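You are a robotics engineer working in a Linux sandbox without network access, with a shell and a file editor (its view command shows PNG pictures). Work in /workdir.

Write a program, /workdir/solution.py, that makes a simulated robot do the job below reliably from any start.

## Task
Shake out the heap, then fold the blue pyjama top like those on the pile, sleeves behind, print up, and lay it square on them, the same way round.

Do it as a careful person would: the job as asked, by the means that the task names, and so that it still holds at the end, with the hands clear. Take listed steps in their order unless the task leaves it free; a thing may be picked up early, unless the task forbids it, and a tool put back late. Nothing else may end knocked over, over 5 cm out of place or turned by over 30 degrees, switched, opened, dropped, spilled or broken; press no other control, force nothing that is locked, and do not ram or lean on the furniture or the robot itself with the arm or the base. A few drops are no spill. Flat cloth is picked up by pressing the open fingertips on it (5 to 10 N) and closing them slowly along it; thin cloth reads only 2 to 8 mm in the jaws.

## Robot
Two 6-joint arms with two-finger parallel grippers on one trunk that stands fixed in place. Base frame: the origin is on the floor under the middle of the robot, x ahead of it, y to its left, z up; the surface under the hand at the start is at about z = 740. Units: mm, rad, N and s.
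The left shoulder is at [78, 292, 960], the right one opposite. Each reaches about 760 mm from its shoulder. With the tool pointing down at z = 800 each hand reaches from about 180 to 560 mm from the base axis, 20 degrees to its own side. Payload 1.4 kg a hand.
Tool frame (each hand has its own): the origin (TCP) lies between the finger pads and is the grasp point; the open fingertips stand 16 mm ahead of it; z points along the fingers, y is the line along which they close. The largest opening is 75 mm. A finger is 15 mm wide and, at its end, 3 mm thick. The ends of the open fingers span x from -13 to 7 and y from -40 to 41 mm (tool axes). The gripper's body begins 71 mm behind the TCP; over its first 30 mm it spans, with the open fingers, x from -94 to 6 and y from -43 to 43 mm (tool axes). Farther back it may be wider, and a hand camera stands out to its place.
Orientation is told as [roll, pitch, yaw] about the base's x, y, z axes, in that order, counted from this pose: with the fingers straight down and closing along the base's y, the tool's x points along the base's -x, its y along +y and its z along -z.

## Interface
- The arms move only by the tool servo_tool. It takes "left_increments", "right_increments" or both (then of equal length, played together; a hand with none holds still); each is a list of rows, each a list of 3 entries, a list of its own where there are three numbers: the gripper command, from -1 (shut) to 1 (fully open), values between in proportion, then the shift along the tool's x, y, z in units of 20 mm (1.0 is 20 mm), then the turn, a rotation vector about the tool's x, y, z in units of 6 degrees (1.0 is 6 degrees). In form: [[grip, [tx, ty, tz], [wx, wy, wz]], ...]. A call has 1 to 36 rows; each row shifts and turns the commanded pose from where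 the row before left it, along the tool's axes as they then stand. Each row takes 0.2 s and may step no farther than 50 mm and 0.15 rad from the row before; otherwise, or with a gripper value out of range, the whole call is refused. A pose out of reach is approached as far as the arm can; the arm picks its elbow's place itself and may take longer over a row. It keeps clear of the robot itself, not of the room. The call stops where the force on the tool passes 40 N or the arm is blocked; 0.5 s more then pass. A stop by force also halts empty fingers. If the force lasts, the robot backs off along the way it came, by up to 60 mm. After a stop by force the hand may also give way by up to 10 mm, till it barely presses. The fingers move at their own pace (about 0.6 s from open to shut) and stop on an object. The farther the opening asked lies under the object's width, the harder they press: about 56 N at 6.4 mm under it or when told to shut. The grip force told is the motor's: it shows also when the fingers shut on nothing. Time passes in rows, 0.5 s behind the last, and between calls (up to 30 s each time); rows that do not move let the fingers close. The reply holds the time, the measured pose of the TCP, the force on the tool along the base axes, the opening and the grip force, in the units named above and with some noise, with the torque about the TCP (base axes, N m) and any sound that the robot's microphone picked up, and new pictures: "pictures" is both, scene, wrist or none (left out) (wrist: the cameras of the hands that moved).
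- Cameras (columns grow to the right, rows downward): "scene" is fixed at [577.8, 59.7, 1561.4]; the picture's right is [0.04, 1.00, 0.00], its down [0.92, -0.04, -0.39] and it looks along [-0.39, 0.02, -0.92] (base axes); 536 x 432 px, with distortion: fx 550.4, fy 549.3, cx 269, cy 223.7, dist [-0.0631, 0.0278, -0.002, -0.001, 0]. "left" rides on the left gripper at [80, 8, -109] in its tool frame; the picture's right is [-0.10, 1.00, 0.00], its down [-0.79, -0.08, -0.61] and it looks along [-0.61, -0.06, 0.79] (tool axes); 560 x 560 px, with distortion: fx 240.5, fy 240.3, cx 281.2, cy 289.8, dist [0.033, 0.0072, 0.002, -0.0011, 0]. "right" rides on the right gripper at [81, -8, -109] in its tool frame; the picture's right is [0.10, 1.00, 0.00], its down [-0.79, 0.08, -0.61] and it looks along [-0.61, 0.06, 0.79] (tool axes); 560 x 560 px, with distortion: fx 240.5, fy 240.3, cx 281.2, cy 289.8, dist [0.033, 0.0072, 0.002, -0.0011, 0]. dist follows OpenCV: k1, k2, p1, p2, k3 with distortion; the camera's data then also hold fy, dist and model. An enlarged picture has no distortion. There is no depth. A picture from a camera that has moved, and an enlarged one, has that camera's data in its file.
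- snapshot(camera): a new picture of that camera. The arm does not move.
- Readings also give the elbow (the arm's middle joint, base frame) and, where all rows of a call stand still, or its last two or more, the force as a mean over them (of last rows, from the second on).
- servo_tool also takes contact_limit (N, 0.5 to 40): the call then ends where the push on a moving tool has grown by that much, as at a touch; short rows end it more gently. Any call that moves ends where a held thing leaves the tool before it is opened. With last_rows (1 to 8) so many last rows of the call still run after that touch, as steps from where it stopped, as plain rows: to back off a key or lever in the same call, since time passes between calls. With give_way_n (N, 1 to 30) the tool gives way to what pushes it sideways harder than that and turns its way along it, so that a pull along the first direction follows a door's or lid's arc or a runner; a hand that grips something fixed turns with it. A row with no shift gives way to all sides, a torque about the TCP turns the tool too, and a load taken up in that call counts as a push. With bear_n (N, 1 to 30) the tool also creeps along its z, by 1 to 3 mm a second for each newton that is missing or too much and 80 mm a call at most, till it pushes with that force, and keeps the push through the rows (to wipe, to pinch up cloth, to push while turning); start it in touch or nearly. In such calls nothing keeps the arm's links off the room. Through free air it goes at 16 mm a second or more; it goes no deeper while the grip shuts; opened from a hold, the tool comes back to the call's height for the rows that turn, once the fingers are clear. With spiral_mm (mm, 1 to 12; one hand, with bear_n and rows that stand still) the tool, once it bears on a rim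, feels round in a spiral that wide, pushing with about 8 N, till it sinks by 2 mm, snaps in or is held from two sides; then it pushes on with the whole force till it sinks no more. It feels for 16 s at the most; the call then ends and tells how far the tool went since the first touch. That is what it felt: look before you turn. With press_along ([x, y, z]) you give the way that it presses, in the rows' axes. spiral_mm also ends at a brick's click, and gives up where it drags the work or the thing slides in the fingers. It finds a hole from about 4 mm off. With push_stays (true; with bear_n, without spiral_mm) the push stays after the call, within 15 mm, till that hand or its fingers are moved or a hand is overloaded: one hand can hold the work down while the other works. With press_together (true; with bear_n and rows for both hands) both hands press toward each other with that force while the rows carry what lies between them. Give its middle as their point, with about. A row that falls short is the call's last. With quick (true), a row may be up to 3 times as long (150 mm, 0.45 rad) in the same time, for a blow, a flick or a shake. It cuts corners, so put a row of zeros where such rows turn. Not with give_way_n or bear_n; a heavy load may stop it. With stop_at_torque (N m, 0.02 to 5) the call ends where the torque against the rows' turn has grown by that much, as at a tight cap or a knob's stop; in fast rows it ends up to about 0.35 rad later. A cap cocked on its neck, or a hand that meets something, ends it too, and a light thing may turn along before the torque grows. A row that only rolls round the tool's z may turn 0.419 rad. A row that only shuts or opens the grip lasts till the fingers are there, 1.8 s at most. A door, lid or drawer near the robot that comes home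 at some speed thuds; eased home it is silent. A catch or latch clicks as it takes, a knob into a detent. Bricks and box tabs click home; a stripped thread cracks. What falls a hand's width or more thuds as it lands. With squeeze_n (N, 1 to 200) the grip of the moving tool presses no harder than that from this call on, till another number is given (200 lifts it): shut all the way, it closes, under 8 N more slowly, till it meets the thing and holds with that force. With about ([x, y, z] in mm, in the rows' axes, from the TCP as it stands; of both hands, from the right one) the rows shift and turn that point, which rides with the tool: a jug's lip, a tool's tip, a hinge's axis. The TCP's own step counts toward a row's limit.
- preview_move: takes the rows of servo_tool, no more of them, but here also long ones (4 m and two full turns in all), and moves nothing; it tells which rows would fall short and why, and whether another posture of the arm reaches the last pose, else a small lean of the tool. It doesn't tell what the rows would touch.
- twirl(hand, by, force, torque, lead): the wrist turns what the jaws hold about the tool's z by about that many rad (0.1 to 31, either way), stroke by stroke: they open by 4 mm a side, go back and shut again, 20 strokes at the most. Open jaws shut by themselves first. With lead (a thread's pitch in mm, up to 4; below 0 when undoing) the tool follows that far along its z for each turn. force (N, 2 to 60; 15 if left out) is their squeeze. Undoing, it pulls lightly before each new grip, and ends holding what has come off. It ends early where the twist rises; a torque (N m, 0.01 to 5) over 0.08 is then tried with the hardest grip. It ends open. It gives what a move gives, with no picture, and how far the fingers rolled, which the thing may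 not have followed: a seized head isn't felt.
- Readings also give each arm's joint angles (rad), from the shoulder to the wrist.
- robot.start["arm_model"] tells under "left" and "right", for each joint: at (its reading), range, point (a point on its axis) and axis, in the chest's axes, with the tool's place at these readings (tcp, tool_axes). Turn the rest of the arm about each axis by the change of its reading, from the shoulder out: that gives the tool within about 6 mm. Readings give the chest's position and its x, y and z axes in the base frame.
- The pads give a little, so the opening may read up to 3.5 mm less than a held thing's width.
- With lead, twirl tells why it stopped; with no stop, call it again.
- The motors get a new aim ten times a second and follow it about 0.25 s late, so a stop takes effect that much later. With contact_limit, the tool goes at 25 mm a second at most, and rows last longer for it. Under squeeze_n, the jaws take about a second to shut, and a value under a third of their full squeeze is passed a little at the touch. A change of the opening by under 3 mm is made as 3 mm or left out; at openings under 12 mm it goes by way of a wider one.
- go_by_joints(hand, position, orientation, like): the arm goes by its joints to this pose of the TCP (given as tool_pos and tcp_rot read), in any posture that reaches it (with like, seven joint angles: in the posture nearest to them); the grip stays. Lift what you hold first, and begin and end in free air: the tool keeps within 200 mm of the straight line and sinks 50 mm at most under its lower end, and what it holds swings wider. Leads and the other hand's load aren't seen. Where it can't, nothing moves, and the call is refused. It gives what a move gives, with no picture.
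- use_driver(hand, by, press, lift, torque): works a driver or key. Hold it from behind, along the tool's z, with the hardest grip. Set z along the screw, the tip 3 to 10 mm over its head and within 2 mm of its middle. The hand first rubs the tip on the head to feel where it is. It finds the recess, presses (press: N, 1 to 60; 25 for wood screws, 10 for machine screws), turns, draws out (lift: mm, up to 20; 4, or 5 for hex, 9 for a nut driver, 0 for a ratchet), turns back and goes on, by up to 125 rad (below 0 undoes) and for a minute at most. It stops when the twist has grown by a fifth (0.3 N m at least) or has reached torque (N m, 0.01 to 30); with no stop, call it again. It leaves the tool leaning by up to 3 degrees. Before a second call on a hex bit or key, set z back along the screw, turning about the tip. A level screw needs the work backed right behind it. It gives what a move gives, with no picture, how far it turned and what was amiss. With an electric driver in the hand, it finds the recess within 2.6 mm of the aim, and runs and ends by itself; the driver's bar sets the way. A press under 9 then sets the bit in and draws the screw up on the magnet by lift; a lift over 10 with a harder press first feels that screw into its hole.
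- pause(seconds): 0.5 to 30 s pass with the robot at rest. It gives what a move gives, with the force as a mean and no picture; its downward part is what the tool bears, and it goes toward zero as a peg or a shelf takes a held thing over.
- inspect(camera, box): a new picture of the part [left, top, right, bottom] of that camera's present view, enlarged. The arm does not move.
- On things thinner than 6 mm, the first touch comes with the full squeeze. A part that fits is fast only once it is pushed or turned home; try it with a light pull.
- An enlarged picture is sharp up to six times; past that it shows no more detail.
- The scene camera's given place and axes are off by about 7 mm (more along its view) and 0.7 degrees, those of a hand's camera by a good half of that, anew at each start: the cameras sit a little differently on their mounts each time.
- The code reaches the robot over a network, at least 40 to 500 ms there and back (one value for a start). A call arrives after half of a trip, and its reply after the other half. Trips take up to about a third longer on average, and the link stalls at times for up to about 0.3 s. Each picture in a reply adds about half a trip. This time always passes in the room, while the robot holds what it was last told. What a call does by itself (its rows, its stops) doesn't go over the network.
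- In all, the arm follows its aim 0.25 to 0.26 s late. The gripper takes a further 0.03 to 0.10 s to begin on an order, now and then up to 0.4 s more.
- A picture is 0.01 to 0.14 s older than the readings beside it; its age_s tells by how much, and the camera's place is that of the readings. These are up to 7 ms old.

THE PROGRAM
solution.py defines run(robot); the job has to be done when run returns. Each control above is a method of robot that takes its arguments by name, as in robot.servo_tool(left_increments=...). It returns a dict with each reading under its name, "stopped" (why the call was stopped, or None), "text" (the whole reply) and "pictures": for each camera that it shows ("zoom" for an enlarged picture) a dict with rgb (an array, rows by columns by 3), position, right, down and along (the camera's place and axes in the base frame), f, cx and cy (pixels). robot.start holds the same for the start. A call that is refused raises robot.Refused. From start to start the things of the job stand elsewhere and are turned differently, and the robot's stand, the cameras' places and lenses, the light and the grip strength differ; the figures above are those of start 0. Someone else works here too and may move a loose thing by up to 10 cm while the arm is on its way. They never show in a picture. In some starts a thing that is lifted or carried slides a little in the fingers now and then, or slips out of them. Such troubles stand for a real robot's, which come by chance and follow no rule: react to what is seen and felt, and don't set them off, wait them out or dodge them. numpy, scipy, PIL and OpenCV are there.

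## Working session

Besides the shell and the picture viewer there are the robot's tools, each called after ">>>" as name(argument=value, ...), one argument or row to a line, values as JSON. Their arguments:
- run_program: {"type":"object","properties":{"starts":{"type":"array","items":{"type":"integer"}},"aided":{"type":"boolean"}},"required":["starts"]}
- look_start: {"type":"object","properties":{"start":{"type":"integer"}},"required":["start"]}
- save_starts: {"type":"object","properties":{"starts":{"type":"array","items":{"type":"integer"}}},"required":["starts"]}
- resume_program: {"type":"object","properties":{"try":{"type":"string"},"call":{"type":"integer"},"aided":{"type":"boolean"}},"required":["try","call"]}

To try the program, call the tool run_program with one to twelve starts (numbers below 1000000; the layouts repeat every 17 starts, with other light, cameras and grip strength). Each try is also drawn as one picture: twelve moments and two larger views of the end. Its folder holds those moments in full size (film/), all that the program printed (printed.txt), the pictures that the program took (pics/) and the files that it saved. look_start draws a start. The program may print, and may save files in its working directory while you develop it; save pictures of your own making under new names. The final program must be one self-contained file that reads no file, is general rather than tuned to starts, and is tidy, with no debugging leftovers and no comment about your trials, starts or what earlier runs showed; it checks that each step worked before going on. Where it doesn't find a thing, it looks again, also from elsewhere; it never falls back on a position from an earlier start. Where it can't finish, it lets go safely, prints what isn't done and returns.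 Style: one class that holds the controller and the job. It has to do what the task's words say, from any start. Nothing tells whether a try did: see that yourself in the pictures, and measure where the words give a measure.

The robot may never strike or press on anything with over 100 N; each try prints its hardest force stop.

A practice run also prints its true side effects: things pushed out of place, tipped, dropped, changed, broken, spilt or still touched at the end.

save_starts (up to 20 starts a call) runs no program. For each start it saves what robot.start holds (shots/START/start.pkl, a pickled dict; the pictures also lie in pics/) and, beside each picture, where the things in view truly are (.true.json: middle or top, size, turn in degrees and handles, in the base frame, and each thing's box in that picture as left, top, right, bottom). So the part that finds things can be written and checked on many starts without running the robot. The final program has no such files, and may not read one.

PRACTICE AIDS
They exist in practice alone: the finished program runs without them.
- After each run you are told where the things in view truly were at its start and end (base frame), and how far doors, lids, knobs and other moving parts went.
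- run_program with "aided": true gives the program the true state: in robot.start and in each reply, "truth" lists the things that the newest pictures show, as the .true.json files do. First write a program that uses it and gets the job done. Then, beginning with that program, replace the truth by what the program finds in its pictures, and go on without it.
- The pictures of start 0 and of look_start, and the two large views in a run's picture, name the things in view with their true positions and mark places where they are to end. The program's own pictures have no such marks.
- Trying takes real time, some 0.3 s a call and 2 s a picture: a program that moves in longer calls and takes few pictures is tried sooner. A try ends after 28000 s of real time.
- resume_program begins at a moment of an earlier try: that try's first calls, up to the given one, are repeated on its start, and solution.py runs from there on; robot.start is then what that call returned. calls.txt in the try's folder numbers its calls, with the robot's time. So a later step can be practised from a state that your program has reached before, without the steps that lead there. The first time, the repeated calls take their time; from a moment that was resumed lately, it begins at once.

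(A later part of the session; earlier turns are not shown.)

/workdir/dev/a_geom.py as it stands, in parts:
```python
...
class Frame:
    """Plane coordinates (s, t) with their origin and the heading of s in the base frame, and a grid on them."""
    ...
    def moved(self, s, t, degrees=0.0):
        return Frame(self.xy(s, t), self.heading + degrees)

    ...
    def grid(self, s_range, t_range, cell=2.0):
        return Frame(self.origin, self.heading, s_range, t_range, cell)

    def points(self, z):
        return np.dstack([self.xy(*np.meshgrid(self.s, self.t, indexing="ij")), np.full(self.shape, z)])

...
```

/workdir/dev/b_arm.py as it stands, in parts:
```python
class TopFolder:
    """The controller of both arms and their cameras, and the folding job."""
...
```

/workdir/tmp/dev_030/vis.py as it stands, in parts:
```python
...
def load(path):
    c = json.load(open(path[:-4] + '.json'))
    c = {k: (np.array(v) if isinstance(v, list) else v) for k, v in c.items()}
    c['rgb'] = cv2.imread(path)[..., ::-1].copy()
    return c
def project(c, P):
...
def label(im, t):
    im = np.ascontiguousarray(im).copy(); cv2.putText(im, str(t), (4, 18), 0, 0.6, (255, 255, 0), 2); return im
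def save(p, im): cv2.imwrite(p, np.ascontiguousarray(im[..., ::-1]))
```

>>> run_program(
  starts=[34,36,37,38,39,40,41,42,44,45,46,49],
  aided=true,
)

```text
start 34: the program ran to its end; ended at 285 s after 89 calls; force stops 0; side effects: pyjama pile was pushed out of place; picture: runs/040_start34/film.png
truly, at the start (base frame, mm): blue pyjama top middle [461.0, 95.0, 771.0], its own corners (two of the hem, then the upper outer ends) [[383.0, 87.0, 741.0], [456.0, 97.0, 742.0], [514.0, -6.0, 741.0], [406.0, 169.0, 741.0]], the middle of its top edge [546.0, 72.0, 745.0], 20% lying open
truly, at the end (base frame, mm): blue pyjama top middle [493.0, -237.0, 794.0], its own corners (two of the hem, then the upper outer ends) [[591.0, -271.0, 783.0], [502.0, -337.0, 783.0], [536.0, -232.0, 789.0], [508.0, -243.0, 786.0]], the middle of its top edge [541.0, -333.0, 790.0], 29% lying open; folded orange pyjama top middle [492.0, -249.0, 771.0], turned -144.0 degrees; folded green pyjama top middle [475.0, -252.0, 750.0], turned -143.0 degrees

start 36: the program ran to its end; ended at 343 s after 123 calls; force stops 0; side effects: pyjama pile was pushed out of place; picture: runs/040_start36/film.png
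truly, at the start (base frame, mm): blue pyjama top middle [428.0, 15.0, 771.0], its own corners (two of the hem, then the upper outer ends) [[379.0, 75.0, 741.0], [427.0, 20.0, 742.0], [373.0, -85.0, 741.0], [461.0, 102.0, 741.0]], the middle of its top edge [456.0, -69.0, 745.0], 21% lying open
truly, at the end (base frame, mm): blue pyjama top middle [453.0, -266.0, 799.0], its own corners (two of the hem, then the upper outer ends) [[506.0, -364.0, 779.0], [412.0, -330.0, 783.0], [486.0, -260.0, 802.0], [467.0, -277.0, 782.0]], the middle of its top edge [454.0, -361.0, 787.0], 27% lying open; folded orange pyjama top middle [448.0, -256.0, 771.0], turned -166.0 degrees; folded green pyjama top middle [437.0, -246.0, 750.0], turned -168.0 degrees

start 37: the program ran to its end; ended at 270 s after 95 calls; force stops 1, the hardest at 40 N; side effects: pyjama pile was pushed out of place; picture: runs/040_start37/film.png
truly, at the start (base frame, mm): blue pyjama top middle [360.0, 139.0, 771.0], its own corners (two of the hem, then the upper outer ends) [[291.0, 101.0, 741.0], [354.0, 139.0, 742.0], [447.0, 66.0, 741.0], [280.0, 186.0, 741.0]], the middle of its top edge [447.0, 151.0, 745.0], 21% lying open
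truly, at the end (base frame, mm): blue pyjama top middle [469.0, -262.0, 796.0], its own corners (two of the hem, then the upper outer ends) [[536.0, -349.0, 771.0], [426.0, -343.0, 789.0], [496.0, -281.0, 798.0], [454.0, -297.0, 782.0]], the middle of its top edge [509.0, -355.0, 795.0], 26% lying open; folded orange pyjama top middle [465.0, -243.0, 771.0], turned -151.0 degrees; folded green pyjama top middle [461.0, -241.0, 750.0], turned -153.0 degrees

start 38: the program ran to its end; ended at 269 s after 89 calls; force stops 0; side effects: pyjama pile was pushed out of place; picture: runs/040_start38/film.png
truly, at the start (base frame, mm): blue pyjama top middle [475.0, 56.0, 771.0], its own corners (two of the hem, then the upper outer ends) [[398.0, 42.0, 741.0], [470.0, 58.0, 742.0], [536.0, -40.0, 741.0], [414.0, 126.0, 741.0]], the middle of its top edge [562.0, 40.0, 745.0], 21% lying open
truly, at the end (base frame, mm): blue pyjama top middle [470.0, -238.0, 794.0], its own corners (two of the hem, then the upper outer ends) [[541.0, -299.0, 783.0], [491.0, -334.0, 783.0], [527.0, -258.0, 790.0], [437.0, -248.0, 783.0]], the middle of its top edge [515.0, -333.0, 783.0], 27% lying open; folded orange pyjama top middle [466.0, -244.0, 771.0], turned -149.0 degrees; folded green pyjama top middle [464.0, -240.0, 750.0], turned -151.0 degrees

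start 39: the program ran to its end; ended at 264 s after 89 calls; force stops 0; side effects: pyjama pile was pushed out of place; picture: runs/040_start39/film.png
truly, at the start (base frame, mm): blue pyjama top middle [436.0, 78.0, 771.0], its own corners (two of the hem, then the upper outer ends) [[358.0, 70.0, 741.0], [431.0, 80.0, 742.0], [488.0, -23.0, 741.0], [381.0, 153.0, 741.0]], the middle of its top edge [521.0, 55.0, 745.0], 20% lying open
truly, at the end (base frame, mm): blue pyjama top middle [489.0, -249.0, 795.0], its own corners (two of the hem, then the upper outer ends) [[576.0, -317.0, 764.0], [450.0, -327.0, 783.0], [528.0, -264.0, 795.0], [505.0, -284.0, 783.0]], the middle of its top edge [508.0, -348.0, 802.0], 28% lying open; folded orange pyjama top middle [474.0, -238.0, 771.0], turned -150.0 degrees; folded green pyjama top middle [472.0, -234.0, 750.0], turned -152.0 degrees

start 40: the program ran to its end; ended at 275 s after 94 calls; force stops 0; side effects: pyjama pile was pushed out of place; picture: runs/040_start40/film.png
truly, at the start (base frame, mm): blue pyjama top middle [521.0, 175.0, 771.0], its own corners (two of the hem, then the upper outer ends) [[443.0, 182.0, 741.0], [516.0, 178.0, 742.0], [553.0, 66.0, 741.0], [481.0, 259.0, 741.0]], the middle of its top edge [600.0, 136.0, 745.0], 21% lying open
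truly, at the end (base frame, mm): blue pyjama top middle [464.0, -236.0, 795.0], its own corners (two of the hem, then the upper outer ends) [[532.0, -305.0, 783.0], [473.0, -343.0, 783.0], [511.0, -261.0, 790.0], [434.0, -259.0, 783.0]], the middle of its top edge [536.0, -315.0, 793.0], 27% lying open; folded orange pyjama top middle [471.0, -241.0, 771.0], turned -139.0 degrees; folded green pyjama top middle [465.0, -236.0, 750.0], turned -141.0 degrees

start 41: the program ran to its end; ended at 298 s after 106 calls; force stops 0; side effects: pyjama pile was pushed out of place; picture: runs/040_start41/film.png
truly, at the start (base frame, mm): blue pyjama top middle [496.0, 72.0, 771.0], its own corners (two of the hem, then the upper outer ends) [[459.0, 140.0, 741.0], [496.0, 77.0, 742.0], [422.0, -15.0, 741.0], [544.0, 151.0, 741.0]], the middle of its top edge [507.0, -16.0, 745.0], 20% lying open
truly, at the end (base frame, mm): blue pyjama top middle [450.0, -202.0, 796.0], its own corners (two of the hem, then the upper outer ends) [[561.0, -247.0, 783.0], [477.0, -285.0, 783.0], [494.0, -208.0, 787.0], [455.0, -235.0, 783.0]], the middle of its top edge [508.0, -290.0, 784.0], 28% lying open; folded orange pyjama top middle [451.0, -203.0, 771.0], turned -139.0 degrees; folded green pyjama top middle [444.0, -197.0, 750.0], turned -141.0 degrees

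start 42: the program ran to its end; ended at 275 s after 89 calls; force stops 0; side effects: pyjama pile was pushed out of place; picture: runs/040_start42/film.png
truly, at the start (base frame, mm): blue pyjama top middle [493.0, 34.0, 771.0], its own corners (two of the hem, then the upper outer ends) [[421.0, 4.0, 741.0], [488.0, 35.0, 742.0], [572.0, -48.0, 741.0], [420.0, 90.0, 741.0]], the middle of its top edge [582.0, 36.0, 745.0], 21% lying open
truly, at the end (base frame, mm): blue pyjama top middle [499.0, -215.0, 797.0], its own corners (two of the hem, then the upper outer ends) [[553.0, -269.0, 783.0], [520.0, -271.0, 788.0], [546.0, -235.0, 795.0], [495.0, -254.0, 782.0]], the middle of its top edge [565.0, -303.0, 786.0], 28% lying open; folded orange pyjama top middle [494.0, -230.0, 771.0], turned -134.0 degrees; folded green pyjama top middle [491.0, -223.0, 750.0], turned -136.0 degrees

start 44: the program ran to its end; ended at 270 s after 94 calls; force stops 0; side effects: pyjama pile was pushed out of place; picture: runs/040_start44/film.png
truly, at the start (base frame, mm): blue pyjama top middle [433.0, 95.0, 771.0], its own corners (two of the hem, then the upper outer ends) [[355.0, 85.0, 741.0], [427.0, 97.0, 742.0], [487.0, -5.0, 741.0], [376.0, 168.0, 741.0]], the middle of its top edge [519.0, 74.0, 745.0], 20% lying open
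truly, at the end (base frame, mm): blue pyjama top middle [462.0, -241.0, 795.0], its own corners (two of the hem, then the upper outer ends) [[517.0, -314.0, 783.0], [424.0, -350.0, 783.0], [502.0, -271.0, 788.0], [430.0, -249.0, 782.0]], the middle of its top edge [506.0, -335.0, 791.0], 27% lying open; folded orange pyjama top middle [467.0, -255.0, 771.0], turned -155.0 degrees; folded green pyjama top middle [468.0, -252.0, 750.0], turned -158.0 degrees

start 45: the program ran to its end; ended at 282 s after 96 calls; force stops 0; side effects: pyjama pile was pushed out of place; picture: runs/040_start45/film.png
truly, at the start (base frame, mm): blue pyjama top middle [452.0, 57.0, 771.0], its own corners (two of the hem, then the upper outer ends) [[374.0, 61.0, 741.0], [447.0, 60.0, 742.0], [489.0, -50.0, 741.0], [409.0, 140.0, 741.0]], the middle of its top edge [533.0, 22.0, 745.0], 21% lying open
truly, at the end (base frame, mm): blue pyjama top middle [487.0, -227.0, 785.0], its own corners (two of the hem, then the upper outer ends) [[590.0, -245.0, 751.0], [438.0, -331.0, 783.0], [517.0, -275.0, 784.0], [554.0, -191.0, 777.0]], the middle of its top edge [513.0, -327.0, 783.0], 33% lying open; folded orange pyjama top middle [464.0, -236.0, 771.0], turned -145.0 degrees; folded green pyjama top middle [463.0, -231.0, 750.0], turned -147.0 degrees

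start 46: the program ran to its end; ended at 268 s after 89 calls; force stops 0; side effects: pyjama pile was pushed out of place; picture: runs/040_start46/film.png
truly, at the start (base frame, mm): blue pyjama top middle [547.0, 114.0, 771.0], its own corners (two of the hem, then the upper outer ends) [[469.0, 103.0, 741.0], [541.0, 116.0, 742.0], [603.0, 16.0, 741.0], [488.0, 186.0, 741.0]], the middle of its top edge [633.0, 95.0, 745.0], 20% lying open
truly, at the end (base frame, mm): blue pyjama top middle [490.0, -264.0, 794.0], its own corners (two of the hem, then the upper outer ends) [[575.0, -330.0, 783.0], [471.0, -353.0, 783.0], [538.0, -277.0, 790.0], [482.0, -302.0, 783.0]], the middle of its top edge [524.0, -362.0, 794.0], 27% lying open; folded orange pyjama top middle [480.0, -257.0, 771.0], turned -148.0 degrees; folded green pyjama top middle [471.0, -256.0, 750.0], turned -149.0 degrees

start 49: the program did not end by itself; ended at 18 s after 4 calls; force stops 0; side effects: none; picture: runs/040_start49/film.png
truly, at the start (base frame, mm): blue pyjama top middle [399.0, 142.0, 771.0], its own corners (two of the hem, then the upper outer ends) [[324.0, 163.0, 741.0], [395.0, 146.0, 742.0], [411.0, 29.0, 741.0], [375.0, 232.0, 741.0]], the middle of its top edge [470.0, 90.0, 745.0], 20% lying open
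truly, at the end (base frame, mm): blue pyjama top middle [399.0, 142.0, 771.0], its own corners (two of the hem, then the upper outer ends) [[324.0, 163.0, 741.0], [395.0, 146.0, 742.0], [411.0, 29.0, 741.0], [375.0, 232.0, 741.0]], the middle of its top edge [470.0, 90.0, 745.0], 20% lying open; folded orange pyjama top middle [409.0, -653.0, 771.0], turned -103.0 degrees; folded green pyjama top middle [407.0, -652.0, 750.0], turned -106.0 degrees
```

```bash
cd /workdir; ls runs/040_start49; cat runs/040_start49/log.txt | cut -c1-250; cat runs/040_start49/printed.txt | tail; cat runs/040_start49/calls.txt | cut -c1-200; for d in runs/040_start*; do echo $d; grep -E 'LAY |SETBACK|EXC|thin|THIN|stopped in' $d/log.txt | cut -c1-220; done
```

```text
01_pile.pkl
calls.txt
film
film.png
log.txt
pics
printed.txt
solution.py
track.pkl
49 {}
t 2.8 real 3  | l [ 387  346 1030] e[-3  0 -7] F[ 1 -1 -1] g75.1 | r [ 385 -357 1030] e[-2  0 -7] F[-2  1 -3] g75.1
t 7.1 real 8  | l [ 371   82 1060] e[-5  3  0] F[-3  3 -3] g75.1 | r [ 244 -562 1060] e[ 5  0 -5] F[3 0 0] g75.1
t 10.4 real 12  | l [ 259  207 1110] e[ 5 -2  3] F[ 1 -2  2] g75.1 | r [ 259 -207 1110] e[-2 -2  0] F[3 0 2] g75.1
t 17.8 real 22  | r [ 327 -595 1034] e[-1  0  3] F[-4  4 -3] g75.1
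pile score 0.93 679
PILE right true [ 409. -653.] -13.0 seen [-24.9  -4.4] 1 green [-2.2  0.5] -3.0
1 2.8 s servo_tool
2 7.1 s servo_tool
3 10.4 s servo_tool
4 17.8 s servo_tool
runs/040_start34
LAY cur corners [[89, -87], [91, 93], [-126, 93], [-112, -81]] neck [89.  2.] top 819.0 own [[80, 33], [101, -30], [17, 21], [-31, -10]]
LAY slow corners [[84, -92], [78, 100], [-114, 91], [-109, -79]] neck [ 88. -10.] top 825.0 own [[76, 47], [100, -37], [17, 31], [-8, 4]]
LAY v45 corners [[103, -66], [91, 86], [-91, 80], [-108, -80]] neck [ 94. -17.] top 841.0 own [[82, 32], [94, -40], [26, 48], [8, 13]]
LAY long corners [[97, -69], [80, 137], [-105, 119], [-108, -79]] neck [ 94. -13.] top 823.0 own [[81, 132], [69, -41], [10, 43], [28, 97]]
LAY mid corners [[95, -72], [90, 103], [-98, 100], [-106, -79]] neck [ 96. -20.] top 827.0 own [[86, 57], [72, -42], [21, 51], [24, 35]]
LAY taut corners [[93, -70], [83, 104], [-117, 100], [-103, -87]] neck [ 95. -14.] top 828.0 own [[76, 67], [76, -43], [13, 45], [5, 16]]
runs/040_start36
SETBACK the top does not lie flat
LAY slow corners [[121, -96], [122, 94], [-83, 75], [-96, -70]] neck [103.  -6.] top 836.0 own [[129, 52], [119, -35], [30, 34], [15, -11]]
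LAY v45 corners [[123, -95], [128, 91], [-92, 68], [-94, -78]] neck [104.  -4.] top 833.0 own [[126, 35], [120, -32], [28, 41], [13, -22]]
LAY long corners [[108, -99], [129, 88], [-84, 87], [-90, -77]] neck [106.  -6.] top 824.0 own [[125, 35], [111, -42], [34, 35], [15, -19]]
LAY mid corners [[94, -101], [133, 81], [-90, 82], [-88, -78]] neck [106. -11.] top 824.0 own [[123, 23], [103, -50], [25, 33], [16, -17]]
LAY taut corners [[101, -88], [124, 88], [-87, 82], [-79, -82]] neck [104. -16.] top 829.0 own [[122, 52], [92, -60], [15, 43], [32, 8]]
LAY cur corners [[102, -81], [124, 78], [-81, 81], [-73, -83]] neck [103. -22.] top 832.0 own [[119, 30], [63, -53], [13, 34], [25, 13]]
runs/040_start37
t 39.3 real 131 ['stopped in row 4 (left hand): the force on the tool passed its limit at 40 N (the readings are from after the stop); the commanded pose is now the measured one'] | l [262 204 748] e[2 0 9] F[-1  0  1] g
LAY v45 corners [[125, -91], [134, 82], [-78, 68], [-90, -77]] neck [113.   7.] top 819.0 own [[132, 11], [85, -78], [31, 27], [44, -37]]
LAY long corners [[113, -98], [126, 94], [-91, 86], [-87, -75]] neck [113.   5.] top 821.0 own [[125, 19], [83, -79], [52, 30], [24, -34]]
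LAY mid corners [[101, -96], [134, 86], [-82, 80], [-86, -78]] neck [118.  -6.] top 832.0 own [[134, 26], [76, -81], [52, 11], [44, -34]]
LAY taut corners [[91, -97], [125, 86], [-92, 76], [-86, -83]] neck [114.  -6.] top 828.0 own [[123, 16], [71, -80], [44, 14], [32, -36]]
LAY cur corners [[85, -99], [130, 81], [-83, 73], [-81, -82]] neck [115. -12.] top 829.0 own [[128, 31], [65, -79], [53, 12], [61, -30]]
LAY slow corners [[115, -73], [130, 79], [-81, 71], [-78, -86]] neck [116. -19.] top 829.0 own [[127, 11], [63, -80], [49, 7], [42, -36]]
runs/040_start38
LAY long corners [[112, -83], [106, 110], [-109, 135], [-106, -66]] neck [102.   6.] top 817.0 own [[98, 91], [105, -16], [42, 25], [-20, 70]]
LAY mid corners [[105, -93], [116, 87], [-101, 103], [-104, -65]] neck [106.  -1.] top 822.0 own [[101, 35], [104, -22], [45, 37], [-10, -25]]
LAY taut corners [[93, -98], [93, 97], [-113, 104], [-103, -70]] neck [100.  -2.] top 820.0 own [[86, 57], [97, -22], [36, 30], [-16, -10]]
LAY cur corners [[85, -98], [104, 86], [-101, 115], [-101, -65]] neck [99. -7.] top 824.0 own [[86, 48], [97, -34], [44, 41], [-5, -10]]
LAY slow corners [[81, -100], [99, 95], [-99, 115], [-97, -65]] neck [100.  -6.] top 823.0 own [[84, 52], [88, -25], [45, 36], [-6, -9]]
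LAY v45 corners [[78, -98], [100, 87], [-91, 111], [-98, -66]] neck [101.  -6.] top 822.0 own [[86, 36], [90, -25], [43, 45], [-12, -27]]
runs/040_start39
LAY mid corners [[104, -94], [129, 82], [-96, 81], [-96, -78]] neck [109.  -6.] top 818.0 own [[124, 19], [105, -55], [46, 32], [19, -35]]
LAY taut corners [[103, -90], [118, 92], [-103, 83], [-96, -83]] neck [106.  -2.] top 823.0 own [[110, 33], [104, -51], [35, 28], [10, -25]]
LAY cur corners [[91, -96], [123, 81], [-94, 85], [-90, -84]] neck [109. -12.] top 825.0 own [[116, 24], [89, -65], [35, 26], [16, -29]]
LAY slow corners [[87, -95], [119, 88], [-93, 92], [-83, -86]] neck [107. -15.] top 829.0 own [[113, 35], [72, -65], [34, 32], [24, -15]]
LAY v45 corners [[110, -80], [128, 83], [-59, 87], [-78, -88]] neck [113. -25.] top 835.0 own [[120, 29], [68, -66], [40, 46], [28, -16]]
LAY long corners [[102, -77], [129, 85], [-64, 95], [-79, -85]] neck [112. -30.] top 829.0 own [[119, 49], [63, -64], [50, 31], [55, 4]]
runs/040_start40
LAY taut corners [[111, -91], [100, 84], [-128, 78], [-106, -80]] neck [89.  9.] top 829.0 own [[79, 11], [106, -55], [21, 19], [-31, -23]]
LAY cur corners [[107, -97], [99, 89], [-123, 80], [-101, -78]] neck [93.  7.] top 826.0 own [[83, 16], [102, -66], [26, 25], [-27, -31]]
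LAY slow corners [[99, -101], [102, 88], [-116, 81], [-99, -78]] neck [93.  2.] top 831.0 own [[82, 19], [94, -72], [30, 21], [-25, -33]]
LAY v45 corners [[92, -103], [110, 82], [-102, 84], [-96, -80]] neck [101.  -1.] top 832.0 own [[90, 8], [88, -73], [32, 26], [-17, -41]]
LAY long corners [[84, -100], [115, 85], [-99, 95], [-96, -78]] neck [99. -3.] top 828.0 own [[96, 22], [78, -69], [42, 18], [-11, -25]]
LAY mid corners [[86, -95], [108, 76], [-108, 79], [-92, -80]] neck [99. -2.] top 829.0 own [[88, 4], [78, -65], [42, 16], [-11, -40]]
runs/040_start41
thin 3.4
LAY taut corners [[97, -97], [121, 79], [-101, 93], [-107, -74]] neck [106.  -2.] top 830.0 own [[105, 28], [97, -29], [44, 14], [-2, -16]]
LAY mid corners [[87, -102], [123, 81], [-88, 99], [-101, -74]] neck [111. -14.] top 826.0 own [[115, 51], [99, -26], [46, 29], [22, -10]]
LAY long corners [[78, -104], [120, 89], [-90, 106], [-96, -77]] neck [107. -19.] top 831.0 own [[110, 67], [92, -33], [41, 25], [20, 14]]
LAY v45 corners [[104, -75], [120, 77], [-87, 92], [-91, -84]] neck [107. -19.] top 833.0 own [[113, 46], [89, -32], [29, 28], [17, -4]]
LAY slow corners [[-83, -82], [103, -72], [110, 93], [-99, 90]] neck [103. -15.] top 830.0 own [[106, 66], [81, -33], [33, 29], [25, 0]]
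LAY cur corners [[-81, -85], [101, -72], [108, 84], [-97, 85]] neck [102. -16.] top 831.0 own [[105, 54], [79, -34], [31, 28], [27, -18]]
runs/040_start42
LAY cur corners [[94, -89], [114, 90], [-100, 82], [-92, -69]] neck [102.   2.] top 834.0 own [[101, 23], [104, -27], [40, 17], [-5, -28]]
LAY taut corners [[90, -91], [105, 90], [-102, 91], [-98, -67]] neck [103.  -4.] top 837.0 own [[84, 26], [95, -27], [32, 8], [2, -16]]
LAY mid corners [[80, -95], [117, 82], [-80, 108], [-94, -66]] neck [104. -11.] top 821.0 own [[95, 16], [86, -26], [28, 22], [10, -21]]
LAY long corners [[111, -68], [115, 85], [-88, 101], [-92, -65]] neck [109. -12.] top 823.0 own [[85, 13], [79, -15], [33, 28], [18, -20]]
LAY v45 corners [[109, -73], [103, 89], [-69, 104], [-90, -68]] neck [113. -17.] top 829.0 own [[76, -22], [45, -21], [32, 42], [15, -28]]
LAY slow corners [[72, -94], [106, 86], [-98, 96], [-90, -65]] neck [101.  -8.] top 829.0 own [[70, 13], [47, -12], [41, 30], [18, -16]]
runs/040_start44
thin 2.7
LAY slow corners [[95, -93], [79, 91], [-114, 77], [-106, -81]] neck [75. 15.] top 839.0 own [[68, 10], [97, -64], [17, 17], [-37, -36]]
LAY cur corners [[89, -99], [74, 97], [-119, 72], [-105, -82]] neck [76. 12.] top 838.0 own [[65, 26], [94, -65], [20, 21], [-34, -35]]
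LAY taut corners [[87, -98], [73, 90], [-122, 75], [-104, -85]] neck [79.  4.] top 839.0 own [[64, 30], [90, -68], [16, 21], [-27, -33]]
LAY mid corners [[81, -96], [88, 94], [-123, 72], [-95, -86]] neck [89.  3.] top 834.0 own [[81, 27], [77, -79], [22, 16], [-15, -30]]
LAY long corners [[75, -97], [93, 90], [-112, 101], [-93, -84]] neck [87. -1.] top 832.0 own [[81, 37], [70, -81], [28, 20], [-16, -13]]
LAY v45 corners [[67, -102], [90, 88], [-118, 87], [-93, -85]] neck [89.  0.] top 831.0 own [[75, 20], [68, -79], [29, 25], [-21, -31]]
runs/040_start45
LAY v45 corners [[109, -104], [117, 89], [-85, 101], [-99, -56]] neck [114.  -5.] top 822.0 own [[103, 16], [101, -73], [46, 40], [26, -24]]
LAY slow corners [[99, -107], [96, 93], [-102, 93], [-92, -63]] neck [108.  -7.] top 830.0 own [[86, 14], [101, -78], [50, 25], [9, -30]]
LAY cur corners [[85, -108], [98, 98], [-97, 110], [-88, -61]] neck [108. -10.] top 828.0 own [[84, 33], [76, -80], [56, 26], [19, -14]]
LAY taut corners [[74, -112], [95, 84], [-110, 96], [-86, -62]] neck [101. -17.] top 832.0 own [[69, 22], [67, -83], [63, 15], [6, -22]]
LAY mid corners [[73, -104], [96, 101], [-102, 110], [-82, -59]] neck [101. -19.] top 828.0 own [[75, 32], [63, -79], [67, 18], [17, -10]]
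LAY long corners [[63, -107], [93, 118], [-91, 156], [-80, -53]] neck [101. -17.] top 830.0 own [[78, 98], [62, -75], [62, 20], [15, 98]]
runs/040_start46
LAY long corners [[100, -93], [125, 91], [-91, 96], [-100, -62]] neck [111.  -2.] top 823.0 own [[111, 50], [117, -43], [48, 42], [20, -16]]
LAY v45 corners [[100, -95], [130, 68], [-84, 90], [-100, -69]] neck [114. -14.] top 824.0 own [[112, 7], [113, -52], [45, 50], [16, -44]]
LAY slow corners [[120, -68], [125, 83], [-87, 102], [-98, -70]] neck [112. -11.] top 823.0 own [[111, 40], [93, -57], [46, 42], [22, -18]]
LAY cur corners [[117, -71], [113, 83], [-93, 91], [-95, -73]] neck [109. -15.] top 829.0 own [[102, 37], [89, -61], [45, 33], [22, -25]]
LAY taut corners [[113, -73], [111, 84], [-98, 93], [-96, -77]] neck [107. -18.] top 823.0 own [[96, 37], [81, -58], [39, 36], [12, -19]]
LAY mid corners [[110, -77], [119, 81], [-88, 91], [-91, -76]] neck [110. -22.] top 821.0 own [[112, 42], [77, -59], [48, 39], [39, -22]]
runs/040_start49
```

```bash
cd /workdir && dmesg 2>/dev/null | tail -3; cat /sys/fs/cgroup/memory.events 2>/dev/null; cat /sys/fs/cgroup/memory.peak 2>/dev/null; cat dev/st.py; cat dev/show.py; python3 dev/show.py 2>&1 | tail -1; ls runs/040_start34/pics | tail -30
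```

```text
exec(open('/workdir/dev/off.py').read())
# usage: st.py run 'starts|*' 'name[:i],...' [res] [cols]   (i = index among the dumps of that name)
run=sys.argv[1]; starts=sys.argv[2].split(',') if sys.argv[2]!='*' else sorted([d.split('start')[1] for d in glob.glob(f'runs/{run}_start*')],key=lambda k:int(k.split('_')[0])); names=sys.argv[3].split(','); res=float(sys.argv[4]) if len(sys.argv)>4 else 2
ims=[]
for k in starts:
    for n in names:
        n,_,i=n.partition(':'); fs=sorted(glob.glob(f'runs/{run}_start{k}/[0-9]*_{n}.pkl'))
        if i: fs=fs[int(i):][:1]
        if not fs: ims.append(np.zeros((10,10,3),np.uint8)); continue
        for f in fs:
            s,d=revive(f); F=Frame(*d['frame']); sr,tr,z,k_=((-70,300),(-185,185),785 if n=='pile' else 800,.711) if n in('end','pile','push') else ((200,720),(-260,260),744,1) if n=='flap' else ((-146,374),(-260,260),750,1) if n=='hem' else ((-50,470),(-260,260),744,1)
            g=Frame(F.origin,F.heading,sr,tr,res*k_); P=g.points(z); acc=0; W=0
            for v in d['views']:
                u,w=s.project(v,P); ok=cv2.remap(s.colours(v)['clear'].astype(np.uint8),u,w,cv2.INTER_NEAREST)*1e9/np.linalg.norm(P-v['position'],axis=-1)**3; ok=(ok/10)**16+1e-60*(u>0)
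                acc=acc+cv2.remap(v['rgb'],u,w,cv2.INTER_CUBIC)*ok[...,None]; W=W+ok
            im=((acc/np.maximum(W,1e-90)[...,None]).clip(0,2)**0.8*235).clip(0,255).astype(np.uint8)
            c=lambda a,b:(int((b-tr[0])/g.cell),int((a-sr[0])/g.cell))
            if n in('end','pile','push'): cv2.rectangle(im,c(0,-95),c(229,95),(255,60,60),1)
            for e,col in zip(d.get('ends',[]),((255,0,0),(0,255,0))): cv2.circle(im,c(*F.st(e)),4,col,1)
            ims.append(label(im[::-1,::-1],f'{k} {os.path.basename(f)[:-4]}'))
save('tmp/a.png',grid(ims,int(sys.argv[5]) if len(sys.argv)>5 else 6))
import sys; sys.path.insert(0,'dev')
from vis import *
# usage: show.py cols height pattern[:slice] ...
cols,h=int(sys.argv[1]),int(sys.argv[2]); sel=[]
for a in sys.argv[3:]:
    pat,_,sl=a.partition('@'); fs=sorted(glob.glob('runs/'+pat))
    if sl: fs=eval('np.atleast_1d(np.array(fs)[%s])'%sl)
    sel+=list(fs)
save('tmp/a.png',grid([label(cv2.imread(f)[...,::-1],f[9:].replace('/pics','').replace('.png','').replace('start','')) for f in sel],cols,h=h))
IndexError: list index out of range
090_right.json
090_right.png
090_scene.json
090_scene.png
095_left.json
095_left.png
095_right.json
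095_right.png
095_scene.json
095_scene.png
100_left.json
100_left.png
100_right.json
100_right.png
100_scene.json
100_scene.png
105_left.json
105_left.png
105_right.json
105_right.png
105_scene.json
105_scene.png
109_left.json
109_left.png
109_right.json
109_right.png
109_scene.json
109_scene.png
114_right.json
114_right.png
```

```bash
cd /workdir && cat > tmp/lays.py <<'EOF'
exec(open('/workdir/dev/off.py').read())
run=sys.argv[1]; ims=[]
for k in sys.argv[2].split(','):
    for i in eval(sys.argv[3]):
        d=pickle.load(open(f'runs/{run}_start{k}/lay{i}.pkl','rb')); t=d['truth']['orange']; F=Frame(t['centre'],t['yaw']+90).moved(114.5,0,180)
        p=d['pics']['scene']; v=dict(position=np.array(p['position']),rotation=np.array([p['right'],p['down'],p['along']]).T,dist=np.array(p['dist']),lens=np.array([[p['f'],0,p['cx']],[0,p['fy'],p['cy']],[0,0,1]]))
        g=Frame(F.origin,F.heading,(-70,300),(-185,185),1.2); u,w=TopFolder.project(v,g.points(800))
        im=cv2.remap(p['rgb'],u,w,cv2.INTER_CUBIC)
        ims.append(label(im[::-1,::-1],f"{k} {i} {d['name']} {d['truth']['blue']['top_z']}"))
save('tmp/a.png',grid(ims,6))
EOF
python3 tmp/lays.py 040 34,37,38,39,40,42 'range(6)'
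```

```text
(no output)
```

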